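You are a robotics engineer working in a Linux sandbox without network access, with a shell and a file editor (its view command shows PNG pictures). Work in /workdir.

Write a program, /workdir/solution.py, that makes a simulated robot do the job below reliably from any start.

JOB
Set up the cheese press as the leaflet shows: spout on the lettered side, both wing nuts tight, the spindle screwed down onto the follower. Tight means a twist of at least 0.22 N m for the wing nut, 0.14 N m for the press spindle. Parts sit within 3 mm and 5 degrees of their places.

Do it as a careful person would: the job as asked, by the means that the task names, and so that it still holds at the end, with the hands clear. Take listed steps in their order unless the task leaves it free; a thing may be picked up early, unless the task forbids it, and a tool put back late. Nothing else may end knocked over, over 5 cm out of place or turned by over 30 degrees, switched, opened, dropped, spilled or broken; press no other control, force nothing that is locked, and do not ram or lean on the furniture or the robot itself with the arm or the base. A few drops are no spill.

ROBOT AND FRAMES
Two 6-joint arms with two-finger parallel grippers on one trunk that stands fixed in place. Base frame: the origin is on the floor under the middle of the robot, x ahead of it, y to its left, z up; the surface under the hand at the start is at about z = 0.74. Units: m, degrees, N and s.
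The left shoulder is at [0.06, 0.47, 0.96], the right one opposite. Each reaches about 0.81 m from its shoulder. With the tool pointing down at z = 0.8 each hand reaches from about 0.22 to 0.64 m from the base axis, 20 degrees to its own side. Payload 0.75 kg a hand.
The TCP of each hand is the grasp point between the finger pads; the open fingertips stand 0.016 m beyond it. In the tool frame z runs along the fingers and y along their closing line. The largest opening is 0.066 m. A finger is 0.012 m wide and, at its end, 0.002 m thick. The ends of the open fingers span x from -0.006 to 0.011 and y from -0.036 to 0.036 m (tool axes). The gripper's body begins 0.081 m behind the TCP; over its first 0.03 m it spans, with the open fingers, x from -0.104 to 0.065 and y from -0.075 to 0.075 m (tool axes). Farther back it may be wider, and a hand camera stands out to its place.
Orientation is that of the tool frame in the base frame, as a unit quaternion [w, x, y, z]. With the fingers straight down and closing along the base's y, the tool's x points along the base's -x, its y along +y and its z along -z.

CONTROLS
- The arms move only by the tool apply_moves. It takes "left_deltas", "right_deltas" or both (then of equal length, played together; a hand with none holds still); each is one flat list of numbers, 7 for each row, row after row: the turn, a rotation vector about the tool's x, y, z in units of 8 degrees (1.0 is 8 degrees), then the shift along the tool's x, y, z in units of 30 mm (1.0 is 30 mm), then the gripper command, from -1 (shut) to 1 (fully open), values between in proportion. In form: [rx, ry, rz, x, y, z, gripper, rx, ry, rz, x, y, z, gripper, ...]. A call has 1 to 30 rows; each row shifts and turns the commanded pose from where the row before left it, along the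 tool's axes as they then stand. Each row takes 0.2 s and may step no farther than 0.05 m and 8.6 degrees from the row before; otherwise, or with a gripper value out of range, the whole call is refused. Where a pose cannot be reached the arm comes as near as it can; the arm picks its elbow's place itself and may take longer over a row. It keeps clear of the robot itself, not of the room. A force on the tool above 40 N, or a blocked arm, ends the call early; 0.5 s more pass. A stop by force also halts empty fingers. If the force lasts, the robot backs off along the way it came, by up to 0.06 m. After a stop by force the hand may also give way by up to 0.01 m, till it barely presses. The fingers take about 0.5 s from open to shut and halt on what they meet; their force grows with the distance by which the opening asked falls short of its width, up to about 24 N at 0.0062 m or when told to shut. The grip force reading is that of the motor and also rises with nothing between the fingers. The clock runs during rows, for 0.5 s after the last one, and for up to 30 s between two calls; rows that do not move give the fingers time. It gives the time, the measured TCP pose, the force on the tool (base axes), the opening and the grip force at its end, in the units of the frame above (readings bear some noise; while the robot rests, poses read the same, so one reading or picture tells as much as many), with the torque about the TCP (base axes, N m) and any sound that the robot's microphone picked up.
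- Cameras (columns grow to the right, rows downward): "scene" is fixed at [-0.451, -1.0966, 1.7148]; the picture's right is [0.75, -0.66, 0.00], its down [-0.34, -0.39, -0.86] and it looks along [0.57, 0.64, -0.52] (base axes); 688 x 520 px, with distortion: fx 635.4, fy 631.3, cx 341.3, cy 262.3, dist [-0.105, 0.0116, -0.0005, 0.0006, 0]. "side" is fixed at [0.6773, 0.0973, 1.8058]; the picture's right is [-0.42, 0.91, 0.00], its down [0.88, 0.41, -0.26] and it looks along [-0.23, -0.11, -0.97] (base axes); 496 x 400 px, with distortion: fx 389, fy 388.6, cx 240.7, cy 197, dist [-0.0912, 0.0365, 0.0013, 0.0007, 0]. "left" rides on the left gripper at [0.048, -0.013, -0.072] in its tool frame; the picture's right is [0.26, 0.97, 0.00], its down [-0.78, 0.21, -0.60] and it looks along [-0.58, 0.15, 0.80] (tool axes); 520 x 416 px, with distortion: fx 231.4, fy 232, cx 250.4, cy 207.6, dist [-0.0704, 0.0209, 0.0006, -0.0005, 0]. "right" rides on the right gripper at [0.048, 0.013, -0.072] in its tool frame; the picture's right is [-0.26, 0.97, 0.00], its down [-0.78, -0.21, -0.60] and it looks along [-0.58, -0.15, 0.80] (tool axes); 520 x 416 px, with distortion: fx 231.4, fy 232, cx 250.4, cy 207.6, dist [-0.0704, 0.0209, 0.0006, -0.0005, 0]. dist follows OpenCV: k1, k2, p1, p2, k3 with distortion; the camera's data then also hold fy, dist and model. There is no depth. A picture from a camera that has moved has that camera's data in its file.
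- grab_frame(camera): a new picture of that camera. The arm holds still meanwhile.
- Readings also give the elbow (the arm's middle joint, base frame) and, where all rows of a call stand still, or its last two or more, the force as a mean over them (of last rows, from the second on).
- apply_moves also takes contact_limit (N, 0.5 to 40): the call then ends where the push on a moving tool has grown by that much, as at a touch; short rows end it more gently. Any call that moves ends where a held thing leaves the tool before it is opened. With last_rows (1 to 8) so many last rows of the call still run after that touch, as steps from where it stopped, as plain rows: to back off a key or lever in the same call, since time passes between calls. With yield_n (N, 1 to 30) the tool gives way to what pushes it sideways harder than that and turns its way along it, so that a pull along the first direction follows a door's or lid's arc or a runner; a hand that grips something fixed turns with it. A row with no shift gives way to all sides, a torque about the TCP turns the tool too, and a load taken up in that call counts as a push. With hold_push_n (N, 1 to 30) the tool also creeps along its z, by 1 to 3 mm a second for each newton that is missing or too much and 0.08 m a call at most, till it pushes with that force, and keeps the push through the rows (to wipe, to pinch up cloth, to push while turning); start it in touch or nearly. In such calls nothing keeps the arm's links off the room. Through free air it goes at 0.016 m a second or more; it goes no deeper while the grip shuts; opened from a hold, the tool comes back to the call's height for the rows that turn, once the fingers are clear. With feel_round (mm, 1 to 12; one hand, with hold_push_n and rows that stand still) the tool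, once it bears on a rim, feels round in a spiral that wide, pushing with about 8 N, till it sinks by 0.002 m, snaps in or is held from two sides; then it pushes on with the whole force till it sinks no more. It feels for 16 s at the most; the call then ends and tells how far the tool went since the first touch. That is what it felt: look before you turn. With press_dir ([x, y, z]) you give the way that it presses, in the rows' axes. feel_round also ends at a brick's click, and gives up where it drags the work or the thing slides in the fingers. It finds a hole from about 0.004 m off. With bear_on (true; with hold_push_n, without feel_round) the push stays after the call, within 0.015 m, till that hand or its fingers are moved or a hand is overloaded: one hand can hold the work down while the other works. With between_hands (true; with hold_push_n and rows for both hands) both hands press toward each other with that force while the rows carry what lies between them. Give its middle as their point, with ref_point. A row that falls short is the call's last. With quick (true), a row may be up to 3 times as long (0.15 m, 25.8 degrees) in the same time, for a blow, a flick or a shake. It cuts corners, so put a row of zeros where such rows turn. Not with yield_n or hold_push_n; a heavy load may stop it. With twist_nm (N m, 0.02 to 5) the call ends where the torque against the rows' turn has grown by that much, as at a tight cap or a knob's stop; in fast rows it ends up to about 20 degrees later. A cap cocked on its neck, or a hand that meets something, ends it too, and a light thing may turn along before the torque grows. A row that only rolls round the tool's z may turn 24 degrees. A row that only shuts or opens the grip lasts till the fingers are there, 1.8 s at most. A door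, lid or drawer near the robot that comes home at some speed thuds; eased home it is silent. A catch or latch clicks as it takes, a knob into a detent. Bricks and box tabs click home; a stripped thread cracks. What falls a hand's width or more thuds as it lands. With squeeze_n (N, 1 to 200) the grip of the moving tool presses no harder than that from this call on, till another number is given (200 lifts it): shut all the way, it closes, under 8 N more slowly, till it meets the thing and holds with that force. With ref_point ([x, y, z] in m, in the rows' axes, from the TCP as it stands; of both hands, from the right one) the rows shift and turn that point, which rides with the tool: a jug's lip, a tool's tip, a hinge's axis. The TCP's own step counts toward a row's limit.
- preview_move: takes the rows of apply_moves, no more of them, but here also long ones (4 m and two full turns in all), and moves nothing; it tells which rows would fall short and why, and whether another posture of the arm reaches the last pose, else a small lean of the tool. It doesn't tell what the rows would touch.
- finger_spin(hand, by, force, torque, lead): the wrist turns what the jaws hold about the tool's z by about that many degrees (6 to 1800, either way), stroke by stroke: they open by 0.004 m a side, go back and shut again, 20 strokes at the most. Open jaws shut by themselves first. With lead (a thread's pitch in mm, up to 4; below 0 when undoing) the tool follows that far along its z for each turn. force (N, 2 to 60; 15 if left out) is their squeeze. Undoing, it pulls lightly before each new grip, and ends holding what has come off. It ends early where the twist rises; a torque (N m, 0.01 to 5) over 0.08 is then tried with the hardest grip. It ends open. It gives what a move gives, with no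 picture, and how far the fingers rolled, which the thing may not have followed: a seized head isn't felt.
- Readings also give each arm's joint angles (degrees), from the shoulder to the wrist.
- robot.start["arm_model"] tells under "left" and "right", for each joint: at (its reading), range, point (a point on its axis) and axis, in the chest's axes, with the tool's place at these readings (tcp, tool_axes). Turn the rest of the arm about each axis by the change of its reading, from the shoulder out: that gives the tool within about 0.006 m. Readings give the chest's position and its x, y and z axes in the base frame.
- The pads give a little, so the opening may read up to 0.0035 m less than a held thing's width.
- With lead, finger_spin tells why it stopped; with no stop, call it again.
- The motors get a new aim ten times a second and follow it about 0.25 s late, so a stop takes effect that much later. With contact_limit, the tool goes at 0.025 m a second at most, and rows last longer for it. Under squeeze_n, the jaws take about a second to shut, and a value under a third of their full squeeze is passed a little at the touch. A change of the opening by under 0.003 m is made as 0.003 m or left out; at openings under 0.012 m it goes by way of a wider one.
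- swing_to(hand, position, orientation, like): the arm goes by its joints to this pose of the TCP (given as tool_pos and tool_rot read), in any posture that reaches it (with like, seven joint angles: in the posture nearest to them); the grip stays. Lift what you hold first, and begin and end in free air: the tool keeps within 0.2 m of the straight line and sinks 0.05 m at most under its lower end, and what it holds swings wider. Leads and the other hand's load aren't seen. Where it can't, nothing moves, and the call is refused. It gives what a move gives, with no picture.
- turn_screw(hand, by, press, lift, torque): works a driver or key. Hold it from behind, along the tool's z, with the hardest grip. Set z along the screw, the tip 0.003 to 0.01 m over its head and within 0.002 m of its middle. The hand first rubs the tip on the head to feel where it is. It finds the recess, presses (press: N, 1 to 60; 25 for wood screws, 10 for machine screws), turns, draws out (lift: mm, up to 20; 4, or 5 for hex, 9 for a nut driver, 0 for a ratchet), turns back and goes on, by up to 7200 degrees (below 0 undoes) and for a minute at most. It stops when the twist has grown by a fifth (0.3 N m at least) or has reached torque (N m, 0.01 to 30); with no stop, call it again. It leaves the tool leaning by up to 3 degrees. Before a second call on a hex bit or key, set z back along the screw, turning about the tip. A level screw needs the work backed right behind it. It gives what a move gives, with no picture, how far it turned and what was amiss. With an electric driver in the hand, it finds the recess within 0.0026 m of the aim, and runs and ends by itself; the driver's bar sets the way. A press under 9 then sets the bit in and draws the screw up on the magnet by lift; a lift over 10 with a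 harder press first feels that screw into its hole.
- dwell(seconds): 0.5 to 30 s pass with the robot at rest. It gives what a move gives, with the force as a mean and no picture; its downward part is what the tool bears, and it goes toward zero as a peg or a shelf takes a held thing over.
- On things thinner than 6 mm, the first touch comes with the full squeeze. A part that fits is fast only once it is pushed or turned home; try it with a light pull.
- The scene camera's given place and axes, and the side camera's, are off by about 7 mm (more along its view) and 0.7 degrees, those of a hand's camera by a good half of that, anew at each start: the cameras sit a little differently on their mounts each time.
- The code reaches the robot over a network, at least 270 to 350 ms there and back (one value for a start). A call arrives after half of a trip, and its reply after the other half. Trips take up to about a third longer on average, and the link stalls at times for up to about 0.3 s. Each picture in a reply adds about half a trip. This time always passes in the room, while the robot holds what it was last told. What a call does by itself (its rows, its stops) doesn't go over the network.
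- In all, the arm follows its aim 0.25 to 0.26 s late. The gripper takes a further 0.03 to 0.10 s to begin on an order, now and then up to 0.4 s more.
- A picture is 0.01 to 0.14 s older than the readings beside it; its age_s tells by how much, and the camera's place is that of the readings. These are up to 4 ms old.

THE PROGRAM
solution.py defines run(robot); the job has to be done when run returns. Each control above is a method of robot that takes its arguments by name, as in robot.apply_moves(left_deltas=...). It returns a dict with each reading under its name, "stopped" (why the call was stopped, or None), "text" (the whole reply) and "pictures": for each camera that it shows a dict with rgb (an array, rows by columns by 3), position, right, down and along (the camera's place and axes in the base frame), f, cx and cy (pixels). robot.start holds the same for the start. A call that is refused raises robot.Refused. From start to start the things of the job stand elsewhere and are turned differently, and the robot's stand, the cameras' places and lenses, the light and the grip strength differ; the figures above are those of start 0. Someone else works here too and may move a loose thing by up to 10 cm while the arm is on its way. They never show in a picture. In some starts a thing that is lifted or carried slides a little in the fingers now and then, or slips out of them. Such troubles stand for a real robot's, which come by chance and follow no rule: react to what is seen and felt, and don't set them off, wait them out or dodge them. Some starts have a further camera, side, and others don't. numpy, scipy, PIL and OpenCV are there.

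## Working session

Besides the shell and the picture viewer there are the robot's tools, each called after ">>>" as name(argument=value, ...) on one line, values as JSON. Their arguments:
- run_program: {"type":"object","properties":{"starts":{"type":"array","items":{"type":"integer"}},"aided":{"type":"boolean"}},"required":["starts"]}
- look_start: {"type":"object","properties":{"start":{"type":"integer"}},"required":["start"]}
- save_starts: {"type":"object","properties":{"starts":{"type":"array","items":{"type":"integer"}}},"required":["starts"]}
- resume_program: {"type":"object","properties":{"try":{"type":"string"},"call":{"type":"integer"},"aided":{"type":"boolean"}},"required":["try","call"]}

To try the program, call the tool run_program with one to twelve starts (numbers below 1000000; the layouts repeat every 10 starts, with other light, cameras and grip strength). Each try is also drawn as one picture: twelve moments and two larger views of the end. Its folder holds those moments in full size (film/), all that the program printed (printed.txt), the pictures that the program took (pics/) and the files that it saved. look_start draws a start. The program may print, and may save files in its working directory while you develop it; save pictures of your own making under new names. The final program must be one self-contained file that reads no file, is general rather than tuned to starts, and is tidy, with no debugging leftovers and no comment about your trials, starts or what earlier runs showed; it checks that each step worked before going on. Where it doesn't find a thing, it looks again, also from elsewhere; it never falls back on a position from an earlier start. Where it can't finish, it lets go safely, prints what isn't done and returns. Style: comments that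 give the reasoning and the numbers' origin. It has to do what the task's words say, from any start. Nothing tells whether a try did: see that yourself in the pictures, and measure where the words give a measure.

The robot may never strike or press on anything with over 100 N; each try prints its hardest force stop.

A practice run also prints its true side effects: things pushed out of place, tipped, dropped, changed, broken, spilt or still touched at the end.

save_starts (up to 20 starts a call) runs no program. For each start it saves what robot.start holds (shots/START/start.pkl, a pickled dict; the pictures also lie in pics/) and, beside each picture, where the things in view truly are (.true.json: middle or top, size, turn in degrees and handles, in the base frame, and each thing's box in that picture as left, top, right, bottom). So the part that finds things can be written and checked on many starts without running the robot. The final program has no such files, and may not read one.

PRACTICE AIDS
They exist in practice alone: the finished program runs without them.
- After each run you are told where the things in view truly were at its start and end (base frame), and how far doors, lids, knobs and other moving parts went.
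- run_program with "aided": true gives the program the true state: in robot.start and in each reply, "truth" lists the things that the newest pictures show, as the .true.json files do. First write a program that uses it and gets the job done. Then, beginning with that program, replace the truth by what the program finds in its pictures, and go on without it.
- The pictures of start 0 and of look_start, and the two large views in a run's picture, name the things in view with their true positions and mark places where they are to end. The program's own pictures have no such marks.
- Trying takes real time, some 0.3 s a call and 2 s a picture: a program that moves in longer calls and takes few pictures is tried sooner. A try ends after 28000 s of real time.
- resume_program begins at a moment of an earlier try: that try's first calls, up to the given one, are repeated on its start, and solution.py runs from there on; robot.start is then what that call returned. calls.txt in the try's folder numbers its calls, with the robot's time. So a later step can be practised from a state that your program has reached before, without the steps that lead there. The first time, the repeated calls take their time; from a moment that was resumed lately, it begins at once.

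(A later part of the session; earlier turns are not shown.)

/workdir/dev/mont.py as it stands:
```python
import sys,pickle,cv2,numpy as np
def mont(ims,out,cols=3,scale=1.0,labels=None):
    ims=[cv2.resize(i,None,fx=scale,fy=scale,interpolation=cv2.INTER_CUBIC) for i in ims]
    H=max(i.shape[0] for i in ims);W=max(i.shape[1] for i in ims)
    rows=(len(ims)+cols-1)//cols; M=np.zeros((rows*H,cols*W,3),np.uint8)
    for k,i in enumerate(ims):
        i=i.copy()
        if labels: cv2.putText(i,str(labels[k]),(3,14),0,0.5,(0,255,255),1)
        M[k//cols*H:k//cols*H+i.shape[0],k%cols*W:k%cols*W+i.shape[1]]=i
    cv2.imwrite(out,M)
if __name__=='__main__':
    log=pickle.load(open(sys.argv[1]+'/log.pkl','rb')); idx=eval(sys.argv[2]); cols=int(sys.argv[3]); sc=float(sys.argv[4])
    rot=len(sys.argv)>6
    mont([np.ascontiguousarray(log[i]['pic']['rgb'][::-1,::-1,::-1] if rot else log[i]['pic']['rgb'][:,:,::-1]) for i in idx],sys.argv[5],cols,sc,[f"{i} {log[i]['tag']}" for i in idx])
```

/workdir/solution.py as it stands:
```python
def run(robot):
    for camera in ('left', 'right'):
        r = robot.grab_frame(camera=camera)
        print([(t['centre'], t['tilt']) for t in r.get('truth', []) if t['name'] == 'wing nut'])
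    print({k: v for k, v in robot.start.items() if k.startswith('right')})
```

```bash
cd /workdir; cp dev/solution_029.py solution.py; wc -l solution.py; echo; cat /tmp/n.txt | tail -20; echo; cat /tmp/w.txt | tail -20; diff -r src dev/src_029 | head -200
```

```text
2348 solution.py

70 [ 0.69  -0.225] (126, 0) reach 0.676 foot-ray 129 board 41
77 [ 0.693 -0.158] (90, 0) reach 0.706 foot-ray -98 board 36
77 [ 0.689 -0.159] (90, -17) reach 0.701 foot-ray -71 board 33
nut 3 of 360 {(0.044, np.False_): 186, (0.043, np.False_): 18, (0.0145, np.False_): 123, (0.0145, np.True_): 21, (0.017, np.False_): 8, (0.017, np.True_): 1}

8_start75/filled.state left 4 True 0.1 [ 0.29 -0.1   0.92] 41 -16 [-78.  45.  57.  38.  63. -76.] 17
028_start75/nuts.state left 13 True 0.1 [0.2  0.06 0.97] 75 -30 [-94.  11. 128.  97.  62. -78.] 25
28_start75/tubes.state left 10 True 0.1 [0.18 0.07 1.05] 45 -30 [-90.  -5. 108.  43.  59. -78.] 34
8_start76/filled.state right 10 True 0.1 [ 0.24 -0.02  0.9 ] 75 1 [ 92.  38.  95. -76.  82.  71.] 23
8_start77/filled.state right 14 True 0.2 [ 0.23 -0.02  0.9 ] 75 1 [ 92.  37.  97. -75.  82.  72.] 23
028_start77/mold.state right 10 True 0.1 [ 0.18 -0.03  0.88] 60 0 [ 96.  34.  97. -61.  75. 128.] 26
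028_start77/nut1.state left 10 True 0.1 [ 0.26 -0.06  1.  ] 60 0 [-87.  40.  61.  62.  82. -98.] 25
028_start77/nuts.state left 14 True 0.1 [0.18 0.1  0.99] 60 -31 [ -95.   -4.  130.   77.   53. -116.] 34
28_start77/tubes.state left 7 True 0.1 [0.16 0.11 1.07] 46 -31 [-94. -14. 115.  46.  63. -81.] 38
_start77/washers.state left 14 True 0.1 [0.16 0.08 0.98] 75 -31 [-103.    7.  130.   94.   67.   43.] 29
8_start78/filled.state right 14 True 0.2 [ 0.15 -0.09  0.91] 76 1 [105.  29. 110. -72.  87.  86.] 30
28_start78/tubes.state left 10 True 0.1 [0.12 0.02 1.06] 46 -31 [-100.    5.   96.   48.   67.  -83.] 38
8_start79/filled.state right 16 True 0.2 [ 0.22 -0.04  0.91] 75 0 [ 94.  35. 100. -77.  81.  76.] 28
028_start79/mold.state right 7 True 0.1 [ 0.18 -0.05  0.89] 60 1 [ 97.  29. 104. -63.  73.  73.] 33
28_start79/tubes.state left 10 True 0.1 [0.15 0.1  1.06] 46 -30 [-95. -10. 113.  47.  62. -83.] 31
_start79/washers.state left 25 True 0.2 [0.16 0.06 0.97] 75 -31 [-102.   11.  126.   93.   66.   44.] 25
8_start80/filled.state right 14 True 0.1 [ 0.24 -0.05  0.92] 60 0 [ 88.  25. 103. -64.  70. 128.] 21
028_start80/nut1.state left 7 True 0.1 [ 0.27 -0.1   1.  ] 61 0 [ -87.   49.   43.   61.   83. -151.] 34
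028_start80/nuts.state left 16 True 0.1 [0.17 0.07 0.97] 76 -31 [-100.   10.  130.   97.   63.  -79.] 31
28_start80/tubes.state left 10 True 0.2 [0.15 0.09 1.06] 46 -30 [-96.  -8. 111.  47.  61. -82.] 37
diff -r src/e_find.py dev/src_029/e_find.py
45,46c45
<     """The looks of a thing that is known to be about. In a shadow, little of the spindle's black knob shows."""
<     looks = LOOKS[kind]._replace(quality=0.6) if kind == 'spindle' else LOOKS[kind]
---
>     looks = LOOKS[kind]
diff -r src/f_scene.py dev/src_029/f_scene.py
69,70c69,70
<         def higher(angles, height, back=0):
<             tool = shift(0, 0, height) @ chain(hand.side, angles)[2] @ shift(0, 0, -back)
---
>         def higher(angles, height):
>             tool = shift(0, 0, height) @ chain(hand.side, angles)[2]
79,81c79,80
<         # Between the robot and the press, only about one of a hundred such ways is free.
<         chancy = ([np.clip(higher(end, *self.chance.uniform(0, [0.25, 0.12])) + self.chance.normal(0, [12, 10, 12, 10, 10, 20]),
<                            JOINT_LOW, JOINT_HIGH) for end in (start, goal)] for _ in range(1000))
---
>         chancy = ([np.clip(higher(end, self.chance.uniform(0, 0.25)) + self.chance.normal(0, [12, 10, 12, 10, 10, 20]),
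>                            JOINT_LOW, JOINT_HIGH) for end in (start, goal)] for _ in range(150))
diff -r src/g_skills.py dev/src_029/g_skills.py
28c28
<     def choose(self, hand, thing, targets, dearest, rise=HOVER):
---
>     def choose(self, hand, thing, targets, rise=HOVER, direct=False):
54c54
<         for grasp in grasps_of(thing, dearest):
---
>         for grasp in grasps_of(thing, direct):
diff -r src/i_parts.py dev/src_029/i_parts.py
41,44c41,43
< # pass that point and by how much they must, a price, and the turns about z and the cants that the tool may have against
< # that line. At no price, the part can be turned upright and put in its place. The dear ones are for a nut that lies
< # against an edge or nearly out of reach, and for a spindle whose knob is out of reach.
< Pinch = namedtuple('Pinch', 'point line width most least price swings cants', defaults=[0.5, [0], (0, -10, 10)])
---
> # pass that point and by how much they must, and a price. At no price, the part can be turned upright and put in its
> # place. The dear ones are for a nut that lies against an edge, and for a spindle whose knob is out of reach.
> Pinch = namedtuple('Pinch', 'point line width most least price', defaults=[0.5])
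46,47c45
<                    Pinch(0.007 * Z, Z, 0.0145, 0.012, 0.003), Pinch(0.007 * Z, Y, 0.017, 0.012, 0, 2, (0, -20, 20)),
<                    Pinch(0.007 * Z, Z, 0.0145, 0.003, -0.005, 4, (0, -20, 20), range(-36, 37, 12))],
---
>                    Pinch(0.007 * Z, Z, 0.0145, 0.012, 0.003), Pinch(0.007 * Z, Z, 0.0145, -0.003, -0.005, 5)],
56,57c54,57
< def grasps_of(thing, dearest):
<     """The thing's own grasps, and pinches from above up to that price; these lean about their closing line."""
---
> def grasps_of(thing, direct):
>     """The thing's own grasps, and pinches from above that lean about their closing line and a little across it.
> 
>     Where a nut rests on its wings, its axis slopes by 36 degrees, and the tool has to be canted with it."""
61,72c61,70
<         # A nut that rests on its wings slopes by 36 degrees.
<         if pinch.price > dearest or abs(90 - angle_between(line, Z)) > max(pinch.cants) + 14 or thing.name in GRASPS and not lies(thing):
<             continue
<         for side, swing, lean, cant in itertools.product((-90, 90), pinch.swings, range(-50, 51, 5), pinch.cants):
<             tool = shift(place(thing.pose, pinch.point)) @ pointing(heading(line) + side + swing, lean) @ turn(X, cant)
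<             tool, fingers = tool @ shift(-PAD_X, 0, pinch.most - TIP), fingers_shape(opening)
<             back = max(0, floor + 0.0012 - place(tool, fingers.skin)[:, 2].min()) / -tool[2, 2]
<             local, askew = inv(thing.pose) @ tool @ shift(0, 0, -back), norm(np.cross(line, tool[:3, 1]))
<             short = back + askew * pinch.width / 2
<             if askew < 0.56 and pinch.most - short > pinch.least and thing.shape.distance(place(local, fingers.skin)) > 0:
<                 price = pinch.price + (lean / 50) ** 2 + 3 * askew + 200 * short * (pinch.least < 0 < pinch.most)
<                 grasps.append(Grasp(local, pinch.width, opening, price, pinch.line))
---
>         slope = abs(90 - angle_between(line, Z))
>         cants = (0, -10, 10) if slope < 24 else both(slope) if slope < 44 and pinch.price and thing.name == 'nut' else ()
>         if not pinch.price or not direct and (lies(thing) or not GRASPS.get(thing.name)):
>             for side, lean, cant in itertools.product((-90, 90), range(-50, 51, 5), cants):
>                 tool = shift(place(thing.pose, pinch.point)) @ pointing(heading(line) + side, lean) @ turn(X, cant)
>                 tool, fingers = tool @ shift(-PAD_X, 0, pinch.most - TIP), fingers_shape(opening)
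>                 back = max(0, floor + 0.0012 - place(tool, fingers.skin)[:, 2].min()) / -tool[2, 2]
>                 local, askew = inv(thing.pose) @ tool @ shift(0, 0, -back), norm(np.cross(line, tool[:3, 1]))
>                 if pinch.most - back - askew * pinch.width / 2 > pinch.least and thing.shape.distance(place(local, fingers.skin)) > 0:
>                     grasps.append(Grasp(local, pinch.width, opening, pinch.price + (lean / 50) ** 2 + 3 * askew, pinch.line))
diff -r src/j_job.py dev/src_029/j_job.py
66,71c66,70
<         for dearest in (np.inf,) if len(thing.missed) > 1 else (1, np.inf):
<             for spots in self.better_places(hands, thing):
<                 if choice := self.choose(hands[0], thing, spots, dearest):
<                     self.take(hands[0], thing, choice[0])
<                     self.put_down(hands[0], choice[1])
<                     return True
---
>         for spots in self.better_places(hands, thing):
>             if choice := self.choose(hands[0], thing, spots):
>                 self.take(hands[0], thing, choice[0])
>                 self.put_down(hands[0], choice[1])
>                 return True
diff -r src/k_press.py dev/src_029/k_press.py
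105c105
<             if choice := self.choose(hand, thing, [seat @ yaw for yaw in yaws], 0, rise):
---
>             if choice := self.choose(hand, thing, [seat @ yaw for yaw in yaws], rise, direct=True):
diff -r src/l_run.py dev/src_029/l_run.py
27,28c27,28
<         """Tries a step up to eight times, each time with empty hands and after finding what has got lost."""
<         for left in reversed(range(8)):
---
>         """Tries a step up to five times, each time with empty hands and after finding what has got lost."""
>         for left in reversed(range(5)):
```

```bash
cd /workdir; cat src/k_press.py
```

```text
# ---------------------------------------------------------------- assembling

# The parts that stand loosely in the base's middle: the turns that they may have, the heights over the table at which
# they sit and at which they meet what centres them, and the part below. The follower lies on the curd.
Layer = namedtuple('Layer', 'yaws height mouth below')
STACK = {'tray': Layer(YAWS[:1], BASE_TOP, 0.048, None), 'mold': Layer(YAWS, 0.0385, 0.0555, 'tray'),
         'follower': Layer(YAWS, 0.097, 0.1235, 'mold')}
TUBE_TOP = BASE_TOP + TUBE_LENGTH
BAR_TOP = TUBE_TOP + BAR_HEIGHT
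WASHER_TOP = BAR_TOP + WASHER_HEIGHT
# A hole finds its rod from 1.3 mm off. Where a part looks centred and does not go on, these aims are tried next.
STRAIGHT = np.zeros(6)
SEARCH = [STRAIGHT] + [np.r_[place(turn(Z, angle), radius * X), 0, 0, 0]
                       for radius, step in ((0.0013, 72), (0.0024, 45)) for angle in range(0, 360, step)]
FINGERTIPS = shift(PAD_X, 0, TIP)
# How far from its middle a part has something that has to be turned rightly: the bar's holes, the tray's spout.
SPANS = {'crossbar': ROD_X, 'tray': 0.03}
# The N with which a part is started into its seat, and with which it is taken down. A tube is a push fit of up to
# 21 N from its very end; the small parts would shift in the fingers if they were pushed hard against a rod's tip.
PUSHES = {'follower': (3, 3), 'tube': (32, 32), 'crossbar': (8, 8), 'washer': (3, 8), 'nut': (3, 4), 'spindle': (3, 4)}
# The heights at which a threaded part enters, is let go and is seated; its grips; and the torque to be read, which
# is the task's and 0.13 N m or more for the wrist's friction and doubt.
Screw = namedtuple('Screw', 'mouth end seat turns torque')
NUT = Screw(ROD_TOP, 0.195, WASHER_TOP, NUT_TURNS, 0.36)
SPINDLE = Screw(BAR_TOP, 0.155, STACK['follower'].height + 0.045, SPINDLE_TURNS, 0.27)
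# A stroke is half a turn and the 45 degrees by which the fingers lead the wings, or five flats of the knob. It ends
# at a wrist roll that leaves 55 degrees for tightening.
STROKE, STROKE_END = 225, 105
# How far over their grip the fingers clear a part that is not yet screwed down.
SCREW_HOVER = 0.034


class Landing:
    """Brings a held thing down over its seat again and again, and learns by how much the arm has to aim off."""

    def __init__(self, job, hand, seat, mouth, depth, distance=0.15):
        """The seat is a function that gives the pose at a height. The hand will go so deep below the mouth, and the
        other camera watches from that distance."""
        self.job, self.hand, self.thing, self.seat = job, hand, hand.held, seat
        self.span, self.allowance, self.gain = SPANS.get(self.thing.name, 0), np.zeros(6), 1
        job.travel(hand, self.tool(mouth + 0.022))
        self.thing.landings = [inv(job.base.pose) @ seat(mouth - drop) for drop in np.arange(depth + 0.002, 0.005, -0.004)]
        job.look(hand, self.thing)
        job.watch(hand, seat(mouth)[:3, 3], distance, [self.tool(mouth + h) for h in np.linspace(0.04, -depth, 4)])
        job.look(hand.partner, self.thing)
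        hand.move(self.tool(mouth + 0.012))
        job.observe(hand, self.thing)
        self.ways = hand.ways()

    def tool(self, height, twist=STRAIGHT):
        return nudged(self.seat(height), twist) @ inv(self.thing.local)

    def centre(self, height, within, aim=STRAIGHT, press=0.0, tries=8):
        """Dabs down to that height, pressing so much deeper, till the thing is so near the aim.

        The motors' readings tell how the arm misses; the pictures then correct where seat and thing are."""
        def miss():
            return twist_between(nudged(self.seat(height), aim), self.thing.pose) * [1, 1, not press, 0, 0, self.span > 0]

        for _ in range(tries):
            self.hand.dab(self.tool(height - press, aim + self.allowance), self.ways, 0.008 + press)
            self.allowance, self.gain = self.allowance - self.gain * miss(), 0.5
            self.job.observe(self.hand, self.thing)
            say('peck', err(self.seat(height), self.thing.pose))
            if norm(miss()[:2]) + self.span * abs(miss()[5]) < within and miss()[2] > -0.0015:
                break

    def enter(self, mouth, depth=0.009):
        """Centres the thing just over the mouth and starts it in. The crossbar is in when its higher hole is."""
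        for aim in SEARCH:
            self.centre(mouth + 0.002, 0.0009, aim)
            self.hand.press(self.tool(mouth - depth, aim), PUSHES[self.thing.name][0])
            self.job.observe(self.hand, self.thing)
            say('pressed', err(self.seat(mouth), self.thing.pose))
            if self.job.height(self.thing) + self.span * abs(self.thing.pose[2, 0]) < mouth - 0.005:
                return
            self.hand.relax()
        raise Trouble(f'the {self.thing.name} does not go into its place')


class Assembler(Mover):
    """Puts the parts on the base."""

    def seat(self, rod, height):
        """The pose at this height over the table on one rod (0 or 1), or midway between both (None).

        It goes by the rods' tips, which the pictures show together with the part."""
        tips = np.array([tip.pose[:3, 3] for tip in self.tips])
        pose = self.base.pose @ turn(Z, heading((tips[1] - tips[0]) @ self.base.pose[:3, :3]))
        pose[:3, 3] = tips.mean(0) if rod is None else tips[rod]
        return pose @ shift(0, 0, height - ROD_TOP)

    def height(self, thing):
        return (inv(self.seat(None, 0)) @ thing.pose)[2, 3]

    def observe(self, hand, thing):
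        self.look(hand, thing)
        self.look(hand.partner, thing)
        say('  at', thing.name, round(1000 * self.height(thing), 1), hand.force, hand.gap, true(self, thing))

    def fetch(self, thing, seat, yaws, rise):
        """Picks the thing up so that it can be lowered by so much to the seat; returns by which yaw it is to be turned."""
        hand = self.hand_for(thing)
        for left in reversed(range(4)):
            if choice := self.choose(hand, thing, [seat @ yaw for yaw in yaws], 0, rise):
                self.take(hand, thing, choice[0])
                return inv(seat) @ choice[1]
            if left:
                self.rearrange(thing)
        raise Trouble(f'no grasp takes the {thing.name} to its place')

    def misfit(self, thing):
        """How far a part of the stack is off its place, as a share of what the task allows."""
        local, layer = inv(self.base.pose) @ thing.pose, STACK[thing.name]
        miss = twist_between(shift(0, 0, layer.height), local)
        askew = max(angle_between(local[:3, 2], Z), abs(np.degrees(miss[5])) * (len(layer.yaws) == 1))
        say('seated', thing.name, err(shift(0, 0, layer.height), local), true(self, thing))
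        # Little of the follower shows in the mold, but once it is in there, the wall holds it within 1.3 mm.
        return max(norm(miss[:2]) / 0.003, miss[2] / 0.004, askew / 5) / (3 if thing.name == 'follower' else 1)

    def lower(self, thing, below):
        """Takes a part of the stack and lowers it onto what is below."""
        hand, (yaws, height, mouth, _) = self.hand_for(thing), STACK[thing.name]
        yaw = self.fetch(thing, self.base.pose @ shift(0, 0, height), yaws, mouth - height + 0.025)
        # The follower's 1.3 mm of play in the mold is used to bring it nearer the middle.
        offset = below[0].local[:2, 3] * 0.6 if thing.name == 'follower' else (0, 0)
        landing = Landing(self, hand, lambda level: self.base.pose @ shift(*offset, level) @ yaw, mouth, mouth - height, 0.2)
        if thing.name == 'follower':
            # It slides the last millimetres by itself: an arm that bears on the curd wanders off and takes the mold along.
            landing.enter(mouth, mouth - height - 0.008)
        else:
            landing.centre(mouth + 0.002, 0.0012, tries=5)
            landing.centre(height, 0.0008, press=0.002, tries=6)
        self.release(hand, self.base)
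        if thing.name == 'follower':
            self.attach(thing, self.base, spread([1, 1, 3], 1), landing.seat(height))
        for part in below:
            self.belief.fade(part, 1, spread([1, 1, 0], [0, 0, 1]))
        self.observe(hand, thing)

    def set_in(self, thing):
        """Sets a part of the stack in; if that pushes the one below off its place, both are done again.

        At first they have to be well within what the task allows, which leaves some room for the measurement."""
        below = self.named(STACK[thing.name].below)
        for last, share in itertools.pairwise((0.8, 0.6, 0.8, 1)):
            if any(self.misfit(part) > last for part in below):
                if thing.parent:
                    self.rearrange(thing)
                self.set_in(*below)
            self.lower(thing, below)
            if max(map(self.misfit, [thing, *below])) < share:
                return
        raise Trouble(f'the {thing.name} does not come to sit in its place')

    def insert(self, thing, rod, mouth, end):
        """Starts a thing into its seat, takes it down towards the end and lets go."""
        hand = self.hand_for(thing)
        yaw = self.fetch(thing, self.seat(rod, end), YAWS[::12 if thing.name == 'crossbar' else 1], mouth - end + 0.026)
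        landing = Landing(self, hand, lambda level: self.seat(rod, level) @ yaw, mouth, mouth - end)
        landing.enter(mouth)
        # From here on the thing cannot fall off, whatever happens to the grip.
        with contextlib.suppress(Trouble):
            hand.work_down(landing.tool(end), PUSHES[thing.name][1])
            self.observe(hand, thing)
        self.release(hand, self.base, mouth - self.height(thing) + 0.026)

    def push_home(self, thing, rod, height, top):
        """Pushes with the fingertips on the thing's top, beside its hole, till it sits at that height."""
        hand, start = self.right, self.height(thing)

        def tool(way, level):
            return raised(way, level + top) @ inv(FINGERTIPS)

        way = min([self.seat(rod, 0) @ pointing(azimuth, lean) for azimuth in AZIMUTHS for lean in (0, 5, 10, 15)],
                  key=lambda way: angle_between(way[:3, 2], -Z) / 15 + norm(twist_between(way, hand.pose)[3:])
                  + sum(strain(hand.side, tool(way, level)) for level in (start + 0.012, height)))
        if thing.swapped:
            self.withdraw(self.left)
        self.travel(hand, tool(way, start + 0.012))
        hand.grip(0.014 if thing.name == 'tube' else 0.017)
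        self.look(hand, thing)
        hand.settle(tool(way, start + 0.006), 0.0015)
        hand.dab(tool(way, start), hand.ways(), 0.006)
        left = hand.work_down(tool(way, height), 32, 0.005)
        hand.relax()
        self.attach(thing, self.base, spread([1, 1, 2], 1), raised(thing.pose, height + max(left, 0) - start))
        hand.lift(max(0.02, ROD_TOP + 0.01 - top - self.height(thing)))
        hand.grip(FULL_GAP)
        self.observe(hand, thing)

    def slip_on(self, thing, rod, height, top):
        """Puts a tube, the crossbar or a washer on its rod or rods, where it is to sit at that height.

        The palm has to stop short of the rod's tip, and what fits loosely may still jam; the fingertips do the rest."""
        if thing.parent is not self.base or self.height(thing) + SPANS.get(thing.name, 0) * abs(thing.pose[2, 0]) > ROD_TOP - 0.003:
            self.insert(thing, rod, ROD_TOP, ROD_TOP + 0.015 - top if thing.name == 'tube' else height + 0.002)
            self.belief.fade(thing, 1, spread([0, 0, 4], 0))
            self.observe(self.hand_for(thing), thing)
        if self.height(thing) > height + 0.0012:
            self.push_home(thing, rod, height, top)
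        miss = twist_between(self.seat(rod, height), thing.pose)
        say('seated', thing.name, err(self.seat(rod, height), thing.pose), true(self, thing))
        if norm(miss[:2]) > 0.004 or miss[2] > 0.0025:
            raise Trouble(f'the {thing.name} sits {1000 * norm(miss[:3]):.1f} mm off')

    def locate(self, view, thing, poses):
        """Takes the pose on the base that fits the thing best, and tells by how much the fit is better than it need be."""
        def quality(pose):
            self.attach(thing, self.base, spread([0.4, 0.4, 2.5], [1, 1, 8]), pose)
            return view.fit(thing.shape, pose, self.belief.relative(thing, view.camera)[1], self.blockers(thing, view)).quality

        quality(max(poses, key=quality))
        self.measure(view, thing)
        say('located', view.fits.get(thing), round(1000 * self.height(thing), 1), true(self, thing))
        return view.fits.get(thing, 0) - thing.shape.trust

    def recover(self, thing):
        """Finds a thing that has got lost. If it slipped out over its seat, it may have dropped into it."""
        hand, last = self.nearest_hands(thing)[0], thing.pose
        poses, thing.landings = [self.base.pose @ local for local in thing.landings], ()
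        if poses:
            self.withdraw(hand.partner)
            view = self.look_at(hand, thing, place(poses[0], thing.shape.middle), side=Z - 0.5 * X)
            thing.lost = self.locate(view, thing, poses) < 0.1
            if not thing.lost:
                return
            self.attach(thing, None, NUDGED, raised(last, TABLE - last[2, 3]))
        self.find(hand, thing)

    def on_thread(self, thing, rod, screw):
        """Sees from above how high a nut or the spindle sits on its axis and how it is turned. False if it is not there."""
        poses = [self.seat(rod, height) @ yaw for height in np.arange(screw.seat, screw.end + 0.004, 0.005)
                 for yaw in YAWS[:len(YAWS) // len(screw.turns)]]
        return self.locate(self.look(self.right, self.base), thing, poses) > 0

    def straddle(self, thing, rod, screw):
        """Brings the open fingers down round a nut or the spindle, with the wrist in the middle of a stroke."""
        hand = self.right

        def tool(height):
            seat = self.seat(rod, screw.seat + height)
            tools = [seat @ turn(Z, heading((inv(seat) @ thing.pose)[:3, 0])) @ each.local for each in screw.turns]
            return min(tools, key=lambda tool: 360 if hand.aim(tool) is None else abs(hand.aim(tool)[5] + 20))

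        self.withdraw(self.left)
        for _ in range(3):
            self.travel(hand, tool(SCREW_HOVER))
            if self.on_thread(thing, rod, screw):
                hand.move(tool(SCREW_HOVER))
                hand.move(tool(0.012))
                self.look(hand)
                hand.settle(tool(0), 0.001)
                return
            self.find(hand, self.base)
        thing.lost = True
        self.attach(thing, None, NUDGED, raised(thing.pose, TABLE - thing.pose[2, 3]))
        raise Trouble(f'the {thing.name} is not on its thread')

    def recentre(self, thing, rod, screw):
        """Between strokes, sees where the thread's axis is and brings the open fingers back onto it."""
        hand, grip = self.right, screw.turns[0].local
        yaw = turn(Z, heading((inv(self.seat(rod, 0)) @ hand.pose @ inv(grip))[:3, 0]))
        self.attach(thing, self.base, spread([0.4, 0.4, 1.5], [1, 1, 8]), self.seat(rod, self.height(thing)) @ yaw)
        self.look(hand, self.base)
        say('recentre', round(1000 * self.height(thing), 1), err(self.seat(rod, screw.seat) @ yaw @ grip, hand.pose), true(self, thing))
        hand.settle(self.seat(rod, screw.seat) @ yaw @ grip, 0.0013, tries=3)

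    def tighten(self, torque):
        """Rolls on in steps of up to 0.1 N m till the wrist holds that torque.

        False if its range ends first, or if the hand is pushed off the axis: the base would be dragged round."""
        hand, start = self.right, self.right.pose
        while hand.torque < torque and hand.command[5] < JOINT_HIGH[5] - 8 and norm((hand.pose - start)[:3, 3]) < 0.004:
            hand.roll(hand.command[5] + 2.5, 2.5)
            say('step', hand.angles[5].round(1), hand.force, round(hand.torque, 2), hand.gap, err(start, hand.pose)[:18])
        return hand.torque >= torque

    def screw_down(self, thing, rod, screw):
        """Turns stroke by stroke till the twist rises, and then tightens.

        A stop comes 0.25 s late, so the way forward is slow. The pads are long enough to stay at one height."""
        hand, grasp = self.right, screw.turns[0]
        for _ in range(25):
            hand.grip(grasp.width)
            if hand.gap > grasp.width + 0.006:
                raise Trouble(f'the fingers closed to only {hand.gap * 1000:.1f} mm on the {thing.name}')
            stopped = hand.roll(STROKE_END, 6, twist_nm=0.1)
            say('stroke', hand.angles[5].round(1), hand.force, round(hand.torque, 2), hand.gap, err(thing.pose, hand.pose)[:18])
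            tight = (stopped or hand.torque > 0.12) and self.tighten(screw.torque)
            hand.grip(grasp.opening)
            if tight:
                return
            # Both parts are the same after half a turn, so a stroke that ended early is taken up from there.
            hand.roll(wrapped(hand.command[5] - STROKE + 60, 180) - 60, 24)
            self.recentre(thing, rod, screw)
        raise Trouble(f'the {thing.name} turns without getting tight')

    def screw_on(self, thing, rod, screw):
        """Turns a nut or the spindle upright, lets it down onto its thread and screws it tight."""
        hand = self.right
        if thing.parent is not self.base:
            self.withdraw(self.hand_for(thing).partner)
            self.find(self.hand_for(thing), thing)
            self.insert(thing, rod, screw.mouth, screw.end)
        self.straddle(thing, rod, screw)
        self.screw_down(thing, rod, screw)
        hand.lift(SCREW_HOVER)
        hand.grip(FULL_GAP)
        self.on_thread(thing, rod, screw)
        self.watch(hand, thing.pose[:3, 3], 0.15, [hand.pose])
        self.belief.fade(thing, 1, spread([0, 0, 2], 0))
        self.observe(hand, thing)
        if self.height(thing) > screw.seat + 0.005:
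            raise Trouble(f'the {thing.name} is stuck {1000 * (self.height(thing) - screw.seat):.0f} mm too high')
```

```bash
cd /workdir; cat src/g_skills.py; ls runs/029_start86 runs/030_start86; sed -n 700,732p runs/029_start86/calls.txt | cut -c1-260
```

```text
# ------------------------------------------------------------------ skills

# A tool pose in the thing's frame, the gap that holding it reads as, the gap to come and go with, and a price.
# If the tool is canted against the faces that it pinches, their normal is given too.
Grasp = namedtuple('Grasp', 'local width opening price normal', defaults=[None])
HOVER = 0.04


def lies(thing):
    return angle_between(thing.pose[:3, 2], Z) > 30


def by_pose(function):
    """Remembers the results for poses, which come up many times where a thing is round."""
    results = {}

    def remembered(pose, *rest):
        key = (pose.round(4) + 0.0).tobytes(), *rest
        if key not in results:
            results[key] = function(pose, *rest)
        return results[key]
    return remembered


class Worker(Finder):
    """Takes hold of things and sets them down."""

    def choose(self, hand, thing, targets, dearest, rise=HOVER):
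        """The grasp and the target pose with which arm and fingers have most room at both ends, or None.

        The other hand gets out of the way first."""
        self.withdraw(hand.partner)
        others = self.obstacles(hand, ignore=[thing])
        # A thing that is reckoned to reach into the table would leave no room for the fingertips.
        thing.local = raised(thing.local, max(0, TABLE - place(thing.pose, thing.shape.skin)[:, 2].min()))

        @by_pose
        def effort(tool, height):
            return (strain(hand.side, tool) + strain(hand.side, raised(tool, height))) / 2

        @by_pose
        def crowding(tool, width, opening, height):
            room = np.inf
            for level, gap in ((0, opening), (0, width), (height / 2, opening), (height, opening)):
                if room > 0.0005 and (angles := hand.aim(raised(tool, level))) is not None:
                    room = min(room, self.room_at(hand, angles, others, gap) + 0.05 * level)
            return 2 * np.exp(-room / 0.004) if 0.0005 < room < np.inf else np.inf

        def crowdings(grasp, start, end):
            first = crowding(start, grasp.width, grasp.opening, HOVER)
            return first if first == np.inf else first + crowding(end, grasp.width, grasp.opening, rise)

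        options = []
        for grasp in grasps_of(thing, dearest):
            start = thing.pose @ grasp.local
            if effort(start, HOVER) < np.inf:
                for target in targets:
                    end = target @ grasp.local
                    cost = grasp.price + effort(start, HOVER) + effort(end, rise) + angle_between(target[:3, 2], Z) / 25
                    cost += 5 * thing.missed.count(grasp.width)
                    options.append((cost, functools.partial(crowdings, grasp, start, end), (grasp, target)))
        return cheapest(options)

    def reach(self, hand, thing, grasp):
        """Brings the open fingers round the thing, measuring it on the way."""
        self.travel(hand, raised(thing.pose @ grasp.local, HOVER))
        if not shows(self.look(hand, thing), thing):
            thing.lost = True
            raise Trouble(f'the {thing.name} is not where it was')
        hand.grip(grasp.opening)
        hand.settle(raised(thing.pose @ grasp.local, HOVER / 2), 0.002)
        self.look(hand, thing)
        hand.settle(thing.pose @ grasp.local, 0.0015, tries=3)

    def take(self, hand, thing, grasp):
        """Picks the thing up, and sees how it sits in the fingers."""
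        self.reach(hand, thing, grasp)
        hand.grip(0)
        if not max(grasp.width - 0.004, 0.001) < hand.gap < grasp.width + 0.003:
            thing.lost, thing.missed = True, (*thing.missed, grasp.width)
            raise Trouble(f'the fingers closed to {hand.gap * 1000:.1f} mm on the {thing.name}')
        # The pads centre the thing and square it up; only along their faces may it lie off.
        local = inv(grasp.local)
        local[[0, 2], 3] = (inv(hand.pose) @ thing.pose)[[0, 2], 3]
        if grasp.normal is not None:
            normal = local[:3, :3] @ grasp.normal
            local = turn(np.cross(normal, Y) * np.sign(normal[1]), np.degrees(1)) @ local
        thing.picked_at = thing.pose
        self.attach(thing, hand, spread([1.5, 0.5, 1.5], [1.5, 3, 2]), hand.pose @ local)
        hand.held, hand.grasp = thing, grasp._replace(width=hand.gap)
        hand.lift(HOVER)
        self.look(hand, thing)

    def release(self, hand, parent=None, rise=HOVER):
        thing, hand.held = hand.held, None
        thing.lost = False
        hand.relax()
        self.attach(thing, parent, spread(1.5, [1, 1, 1.5]))
        hand.grip(hand.grasp.opening)
        hand.lift(rise)
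        hand.grip(FULL_GAP)


runs/029_start86:
calls.txt
film
film.png
pics
printed.txt
solution.py

runs/030_start86:
calls.txt
film
film.png
pics
printed.txt
solution.py
700 1415.8 s apply_moves
701 1420.5 s apply_moves
702 1422.0 s apply_moves
703 1423.6 s apply_moves
704 1425.1 s apply_moves
705 1426.7 s apply_moves
706 1428.2 s apply_moves
707 1429.7 s apply_moves
708 1431.3 s apply_moves
709 1432.6 s apply_moves
710 1437.3 s apply_moves
711 1438.8 s apply_moves
712 1440.3 s apply_moves
713 1441.8 s apply_moves
714 1443.2 s apply_moves
715 1444.8 s apply_moves
716 1446.2 s apply_moves
717 1447.8 s apply_moves
718 1449.3 s apply_moves
719 1450.8 s apply_moves
720 1451.2 s grab_frame
721 1452.2 s grab_frame
722 1453.9 s apply_moves
723 1455.2 s apply_moves
724 1457.5 s apply_moves
725 1458.8 s apply_moves
726 1464.2 s apply_moves
727 1471.2 s apply_moves
728 1473.9 s apply_moves
729 1474.3 s grab_frame
730 1483.3 s apply_moves
731 1483.8 s grab_frame
732 1487.3 s apply_moves
```

```bash
cd /workdir; cat src/d_hand.py; cat runs/029_start86/printed.txt | tail -20; ls runs/029_start86/pics | awk -F_ '$1>660 && $1<760' | grep png | tr '\n' ' '
```

```text
# ------------------------------------------------------------------- hands

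# What the joint errors do not explain: it changes over about 25 degrees of joint travel.
HAND_SLACK = spread([0.7, 0.7, 0.9], [0.25, 0.25, 0.15])
MOUNT_SLACK = spread(3, 0.4)
FULL_GAP = 0.066
# A command never runs farther ahead of a joint than this (degrees); the motors are at their limit by then.
MOST_TRAIL = 2.5
# Degrees that each joint gives for each N m, from the readings while the hand pushes on something fixed.
GIVE = np.array([0.75, 0.2, 0.24, 0.74, 1.5, 5.5])


def camera_pose(picture):
    pose = shift(picture['position'])
    pose[:3, :3] = Rotation.from_matrix(np.array([picture[axis] for axis in ('right', 'down', 'along')]).T).as_matrix()
    return pose


class Hand(Thing):
    """One arm with its gripper and camera. Poses are true ones; angles are as the motors read them."""

    def __init__(self, robot, belief, side):
        super().__init__(side, GRIPPER, belief.put(Linkage(side), Linkage.SPREAD))
        self.robot, self.belief, self.side = robot, belief, side
        belief.put(self, HAND_SLACK)
        self.parent.set(self.read_angles(robot.start))
        self.take(robot.start)
        mount = inv(self.read_pose(robot.start)) @ camera_pose(robot.start['pictures'][side])
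        self.camera = belief.put(Thing(side + ' camera', None, self, mount), MOUNT_SLACK)
        self.command, self.opening = self.angles - self.friction(self.angles)[0], self.gap
        self.held = self.grasp = self.partner = None

    @property
    def angles(self):
        return self.parent.angles

    def read_pose(self, reply):
        pose = shift(reply[self.side + '_tool_pos'])
        pose[:3, :3] = Rotation.from_quat(np.roll(reply[self.side + '_tool_rot'], -1)).as_matrix()
        return pose

    def read_angles(self, reply):
        """The angles from the tool's pose, which is read more finely than the joints are."""
        coarse = np.delete(reply[self.side + '_joint angles'], 2) * JOINT_SIGN[self.side]
        fine = joint_angles(self.side, self.read_pose(reply))
        return fine if fine is not None and abs(fine - coarse).max() < 3 else coarse

    def take(self, reply):
        self.moved_to(self.read_angles(reply))
        self.gap = reply[self.side + '_finger_gap']
        self.force = np.array(reply[self.side + '_wrist_force'])
        self.torque = -self.read_pose(reply)[:3, 2] @ reply[self.side + '_ft_torque']

    def moved_to(self, angles):
        travel = abs(angles - self.angles).max()
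        keep = np.exp(-travel / 25 - 0.04 * min(travel, 1))
        self.local = nudged(np.eye(4), keep * twist_between(np.eye(4), self.local))
        self.belief.fade(self, keep, np.sqrt(1 - keep ** 2) * HAND_SLACK)
        self.parent.set(angles)

    def picture(self):
        """The camera's given place is off by a millimetre or two in the room's axes, so it goes by the arm's readings."""
        view = View(self.robot.grab_frame(camera=self.side)['pictures'][self.side], self.camera)
        view.hand, view.angles = self, self.angles
        if self.gap > 0.055 and not self.held:
            self.sight_fingers(view)
        view.cover(fingers_shape(round(self.gap, 3)), self.pose)
        return view

    def sight_fingers(self, view):
        """The open fingers tell where on the gripper the camera sits."""
        covariance = self.belief.relative(self, self.camera)[1]
        if covariance[:3, :3].trace() > 0.0005 ** 2:
            fit = view.fit(finger_edges(self.gap), self.pose, covariance)
            if fit.quality > 0.6:
                self.belief.learn(self, self.camera, fit)

    def aim(self, pose):
        """The motor angles that bring the tool truly to the pose, or None."""
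        angles = joint_angles(self.side, pose @ inv(self.local))
        if angles is None or (angles < JOINT_LOW).any() or (angles > JOINT_HIGH).any():
            return None
        return angles - self.parent.basis(angles) @ self.parent.errors

    def friction(self, angles):
        """A joint rests within a band round its command: the band's middle and half width, in degrees."""
        torques = gravity_torques(self.side, angles)
        return (np.array([0, 0.45, 0.45, 0, 0, 0]) + np.array([0, 0.07, 0, 2, 0.5, 0]) * torques,
                np.array([0.12, 0.35, 0.42, 0.27, 0.27, 0.22]) + np.array([0, 0.055, 0, 0, 0, 0]) * abs(torques))

    def send(self, commands, **options):
        """Commands these motor angles one after the other. Returns why the robot stopped early, or None."""
        rows, last = [], chain(self.side, self.command)[2]
        for command in commands:
            pose = chain(self.side, command)[2]
            step = twist_between(np.eye(4), inv(last) @ pose).round(9)
            rows.append([*np.degrees(step[3:]) / 8, *step[:3] / 0.03, 2 * self.opening / FULL_GAP - 1])
            last = pose
        for first in range(0, len(rows), 30):
            deltas = np.clip(rows[first:first + 30], -9, [9] * 6 + [1]).ravel().tolist()
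            try:
                reply = self.robot.apply_moves(**{self.side + '_deltas': deltas}, **options)
            except self.robot.Refused as refusal:
                raise Trouble(f'a move was refused: {refusal}') from refusal
            self.take(reply)
            self.partner.take(reply)
            stopped = reply['stopped']
            self.command = self.angles - self.friction(self.angles)[0] if stopped else commands[first:first + 30][-1]
            if self.held and self.gap < self.grasp.width / 2:
                self.held.lost = True
                raise Trouble(f'the {self.held.name} slipped out of the fingers')
            if stopped:
                return stopped
        return None

    def follow(self, path, touching=False, load=0):
        """Moves through these motor angles, leading each joint by its friction and by a downward push of so many N.

        In free air the command ends in the middle of the friction band, where the joints do not creep."""
        middle, half = self.friction(self.angles)
        start = last = self.angles
        trail, commands = np.clip(start - self.command - middle, -MOST_TRAIL, MOST_TRAIL), []
        for angles in path:
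            middle, half = self.friction(angles)
            way = np.sign(angles - last)
            due = np.clip(abs(angles - last) / 0.06 - 0.3, 0, 1) * (-way * trail < half)
            trail = trail + due * (-way * half - trail)
            commands.append(angles - middle - trail - GIVE * self.levers() * load)
            last = angles
        commands += [commands[-1]] * 2 + [last - middle] * (not touching)
        stopped = self.send(subdivided([self.command] + commands, self.side))
        if not stopped and not touching:
            # Only changes of the command matter, so loads and model errors are dropped from the reckoning here.
            trail = np.where(abs(self.angles - start) > 2, 0, self.angles - self.command - middle)
            self.command = self.angles - middle - np.clip(trail, -half, half)
        return stopped

    def line(self, goal, step=0.012):
        """Motor angles along the straight way to the pose."""
        start = self.pose
        twist = twist_between(start, goal)
        count = int(max(norm(twist[:3]) / step, np.degrees(norm(twist[3:])) / 4)) + 1
        path = [self.aim(nudged(start, twist * k / count)) for k in range(1, count + 1)]
        if path[-1] is None:
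            raise Trouble(f'the {self.side} hand does not reach {goal[:3, 3].round(3)}')
        return [angles for angles in path if angles is not None]

    def move(self, goal, step=0.012, touching=False):
        return self.follow(self.line(goal, step), touching)

    def lift(self, height):
        """Goes straight up by so much, or as far as the arm reaches."""
        aims = [self.aim(raised(self.pose, level)) for level in np.linspace(0, height, int(height / 0.012) + 2)[1:]]
        if path := [angles for angles in aims if angles is not None]:
            self.follow(path)

    def settle(self, goal, within, tries=6):
        """Corrects until the tool is so near its goal; the joints stick and slip by about 1 mm."""
        for _ in range(tries):
            error = twist_between(self.pose, goal)
            if norm(error[:3]) < within and np.degrees(norm(error[3:])) < max(0.8, 500 * within) or self.move(goal):
                return

    def sinking(self):
        """The degrees by which the joints turn while the tool sinks by 2 mm."""
        return self.line(raised(self.pose, -0.002))[-1] - self.line(self.pose)[-1]

    def ways(self):
        """The ways (1 or -1) in which the joints are to arrive from above; those that hardly turn follow gravity."""
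        return np.where(self.sinking() > -0.1, 1, -1)

    def dab(self, goal, ways, rise):
        """Rises to so far over the pose and comes down to it, with the joints arriving in these ways.

        Each joint is first drawn back by more than its friction band. Where the tool lands then repeats to about
        0.5 mm, so a miss can be allowed for."""
        path = np.array([self.line(raised(goal, height), 1)[-1] for height in np.linspace(rise, 0, round(rise / 0.002) + 1)])
        path = path[-1] + ways * np.minimum(ways * (path - path[-1]), 0)
        middle, half = self.friction(path[-1])
        top, down = path[0] - middle - ways * (1.45 * half + 0.2), path - middle + ways * half
        self.send(subdivided([self.command, top, top, *np.linspace(top, down[0], 4)[:-1], *down, down[-1]], self.side))

    def levers(self):
        """The torque on each joint for each N that pushes the tool up."""
        axes, pivots, tool = chain(self.side, self.angles)
        return np.cross(axes, tool[:3, 3] - pivots)[:, 2]

    def loaded(self, angles, force):
        """The command with which the arm sinks to these angles against that force, without wandering sideways."""
        middle, half = self.friction(angles)
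        return angles - middle + np.clip(self.sinking() / 0.06, -1, 1) * half - GIVE * self.levers() * force

    def press(self, goal, most, slack=0.0):
        """Goes on straight down to the pose, pushing with up to about so many N; returns the height that is left.

        Within the slack of the goal, a stall is taken for the end."""
        stiffness = 1 / np.radians(GIVE @ self.levers() ** 2)
        lead = self.command - self.loaded(self.angles, 0)
        force, drift = 0, np.zeros(3)
        for _ in range(80):
            height = self.pose[2, 3] - goal[2, 3]
            # A step that is not followed adds 6 N at the most.
            step = min(min(most, 6) / stiffness, height + slack + 0.001)
            aim = raised(goal, height - step)
            command = self.loaded(self.line(shift(-drift) @ aim)[-1], force) + lead
            stopped = self.send(np.linspace(self.command, command, 4)[1:])
            left = self.pose[2, 3] - goal[2, 3]
            stalled, needed = height - left < 0.2 * step, max(0, force + 0.7 * stiffness * (step - height + left))
            drift = np.clip(drift + 0.5 * (self.pose - aim)[:3, 3], -0.006, 0.006) * [1, 1, 0]
            say('  press', ((self.pose - goal)[:3, 3] * 1000).round(1), round(force, 1), self.force, self.gap)
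            # The force reading holds up to 6 N of the joints' friction, and at 40 N the robot backs off.
            if needed < force or needed < most and self.force[2] < min(most + 6, 28):
                force = needed
            elif stalled:
                break
            if stopped or left < (slack if stalled else 0.0005 - slack):
                break
        return left

    def work_down(self, goal, most, slack=0.0):
        """Presses a bore down its rod; returns the height that is left.

        A bore that runs along one side catches on the step where the thread ends, and a harder push only pins it there.
        So it is then swept to and fro across the middle, each time another way and, for a tight fit, under more load."""
        left = self.press(goal, most, slack)
        for attempt in range(8):
            if left < max(slack, 0.003):
                break
            self.relax()
            level = raised(goal, self.pose[2, 3] - goal[2, 3])
            sway = np.r_[place(turn(Z, 75 * attempt), 0.003 * X), 0, 0, np.radians((attempt + 1) % 3 - 1)]
            poses = [nudged(raised(level, 0.0005 - 0.003 * part), sway * np.sin(3 * np.pi * part)) for part in np.linspace(0, 1, 16)]
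            self.follow([self.line(pose)[-1] for pose in [*poses, raised(level, -0.004)]], True, attempt * most / 12)
            say('SWEEP', attempt, err(level, self.pose), self.force)
            left = self.press(goal, most, slack)
        return left

    def relax(self):
        """Takes back what the command has run ahead of the arm."""
        self.send(subdivided([self.command, self.angles - self.friction(self.angles)[0]], self.side))

    def grip(self, opening):
        self.opening = min(opening, FULL_GAP)
        self.send([self.command])

    def roll(self, end, step, **options):
        """Rolls the wrist to that angle in rows of up to so many degrees."""
        count = int(abs(end - self.command[5]) / step - 1e-6) + 1
        return self.send(np.linspace(self.command, [*self.command[:5], end], count + 1)[1:], **options)


def subdivided(path, side):
    """The path after its first point, with points put in so that no row exceeds 35 mm or 7.5 degrees."""
    result = []
    for start, end in zip(path, path[1:]):
        twist = twist_between(chain(side, start)[2], chain(side, end)[2])
        count = int(max(norm(twist[:3]) / 0.035, np.degrees(norm(twist[3:])) / 7.5, abs(end - start).max() / 12)) + 1
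        result += list(np.linspace(start, end, count + 1)[1:])
    return result


Done: find the parts.
Done: read the lettering.
Done: bring the base within reach.
Done: set the tray in.
Done: set the mold in.
Done: set the follower in.
Done: bring the rods within reach.
Done: put tube 1 on.
Done: put tube 2 on.
Done: put the crossbar on.
Done: put washer 1 on.
Done: put washer 2 on.
Trying again, since the nut is not on its thread.
Trying again, since no grasp for the nut.
Trying again, since no grasp for the nut.
Trying again, since no grasp for the nut.
Stopped, since no grasp for the nut. Not done: screw wing nut 1 tight; screw wing nut 2 tight; screw the spindle down.
663_right.png 664_left.png 668_right.png 670_right.png 674_right.png 678_right.png 681_right.png 688_right.png 690_right.png 693_right.png 698_right.png 701_right.png 703_left.png 705_right.png 706_left.png 708_right.png 709_left.png 712_right.png 713_left.png 716_right.png 717_left.png 719_right.png 720_left.png 723_right.png 724_left.png 727_right.png 728_left.png 731_right.png 732_left.png 735_right.png 736_left.png 742_right.png 743_left.png 
```

```bash
cd /workdir; cat dev/tp.py dev/pv.py; cat runs/030_start86/printed.txt | tail -20; ls runs/030_start86/pics
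```

```text
# tp.py run a b: tool poses at the pictures
from devlib import *
run=os.path.basename(glob.glob(f'/workdir/runs/{sys.argv[1]}*')[0])
F=sorted(glob.glob(f'/workdir/runs/{run}*/pics/*.png'),key=lambda f:int(os.path.basename(f).split('_')[0]))
calls=[int(l.split()[0]) for l in open(f'/workdir/runs/{run}/calls.txt') if 'grab_frame' in l];F=dict(zip(calls,F[len(F)-len(calls):]))
st=pickle.load(open(sorted(glob.glob('/workdir/shots/*/start.pkl'))[0],'rb'))
for c in sorted(F):
    if int(sys.argv[2])<=c<=int(sys.argv[3]):
        side='left' if 'left' in F[c] else 'right';d=json.load(open(F[c][:-4]+'.json'));tool=camera_pose(d)@inv(inv(rpose(st,side))@camera_pose(st['pictures'][side]))
        print(f'{c}{side[0]}',*(tool[:3,3]*1000).round().astype(int),f'l{angle_between(tool[:3,2],-Z):.0f}',end=' | ')
# pv.py run a b cols scale: raw pictures between two calls
import sys,glob,cv2,os
from mont import mont
run,a,b,cols,sc=sys.argv[1],*map(int,sys.argv[2:5]),float(sys.argv[5]);ims=[]
F=sorted(glob.glob(f'/workdir/runs/{run}*/pics/*.png'),key=lambda f:int(os.path.basename(f).split('_')[0]))
calls=[int(l.split()[0]) for l in open(glob.glob(f'/workdir/runs/{run}*/calls.txt')[0]) if 'grab_frame' in l];F=F[len(F)-len(calls):]
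for c,f in zip(calls,F):
    if a<=c<=b: im=cv2.resize(cv2.imread(f),None,fx=sc,fy=sc,interpolation=cv2.INTER_AREA);cv2.putText(im,f'{c} {f.split("_")[-1][0]}',(3,14),0,.5,(0,255,255),1);ims.append(im)
print(len(ims));mont(ims,'/workdir/v/p.png',cols,1)
[([0.204, 0.0, 0.751], 0), ([0.621, -0.389, 0.749], 90)]
[([0.204, 0.0, 0.751], 0), ([0.621, -0.389, 0.749], 90)]
{'right_tool_pos': [0.259, 0.0059, 1.0636], 'right_tool_rot': [-0.159, 0.627, 0.13, 0.752], 'right_wrist_force': [0.1, 4.6, -1.4], 'right_mean force': [0.01, 3.43, -1.35], 'right_ft_torque': [0.09, -0.03, -0.22], 'right_finger_gap': 0.0655, 'right_finger_force': 0.0, 'right_joint angles': [87.2, 21.5, 0.0, 107.8, -115.4, 77.1, -45.1], 'right_elbow': [0.0679, -0.305, 1.217], "right joints allow a turn about the tool's z of": [220.0, -130.0]}
780_left.json
780_left.png
781_right.json
781_right.png
```

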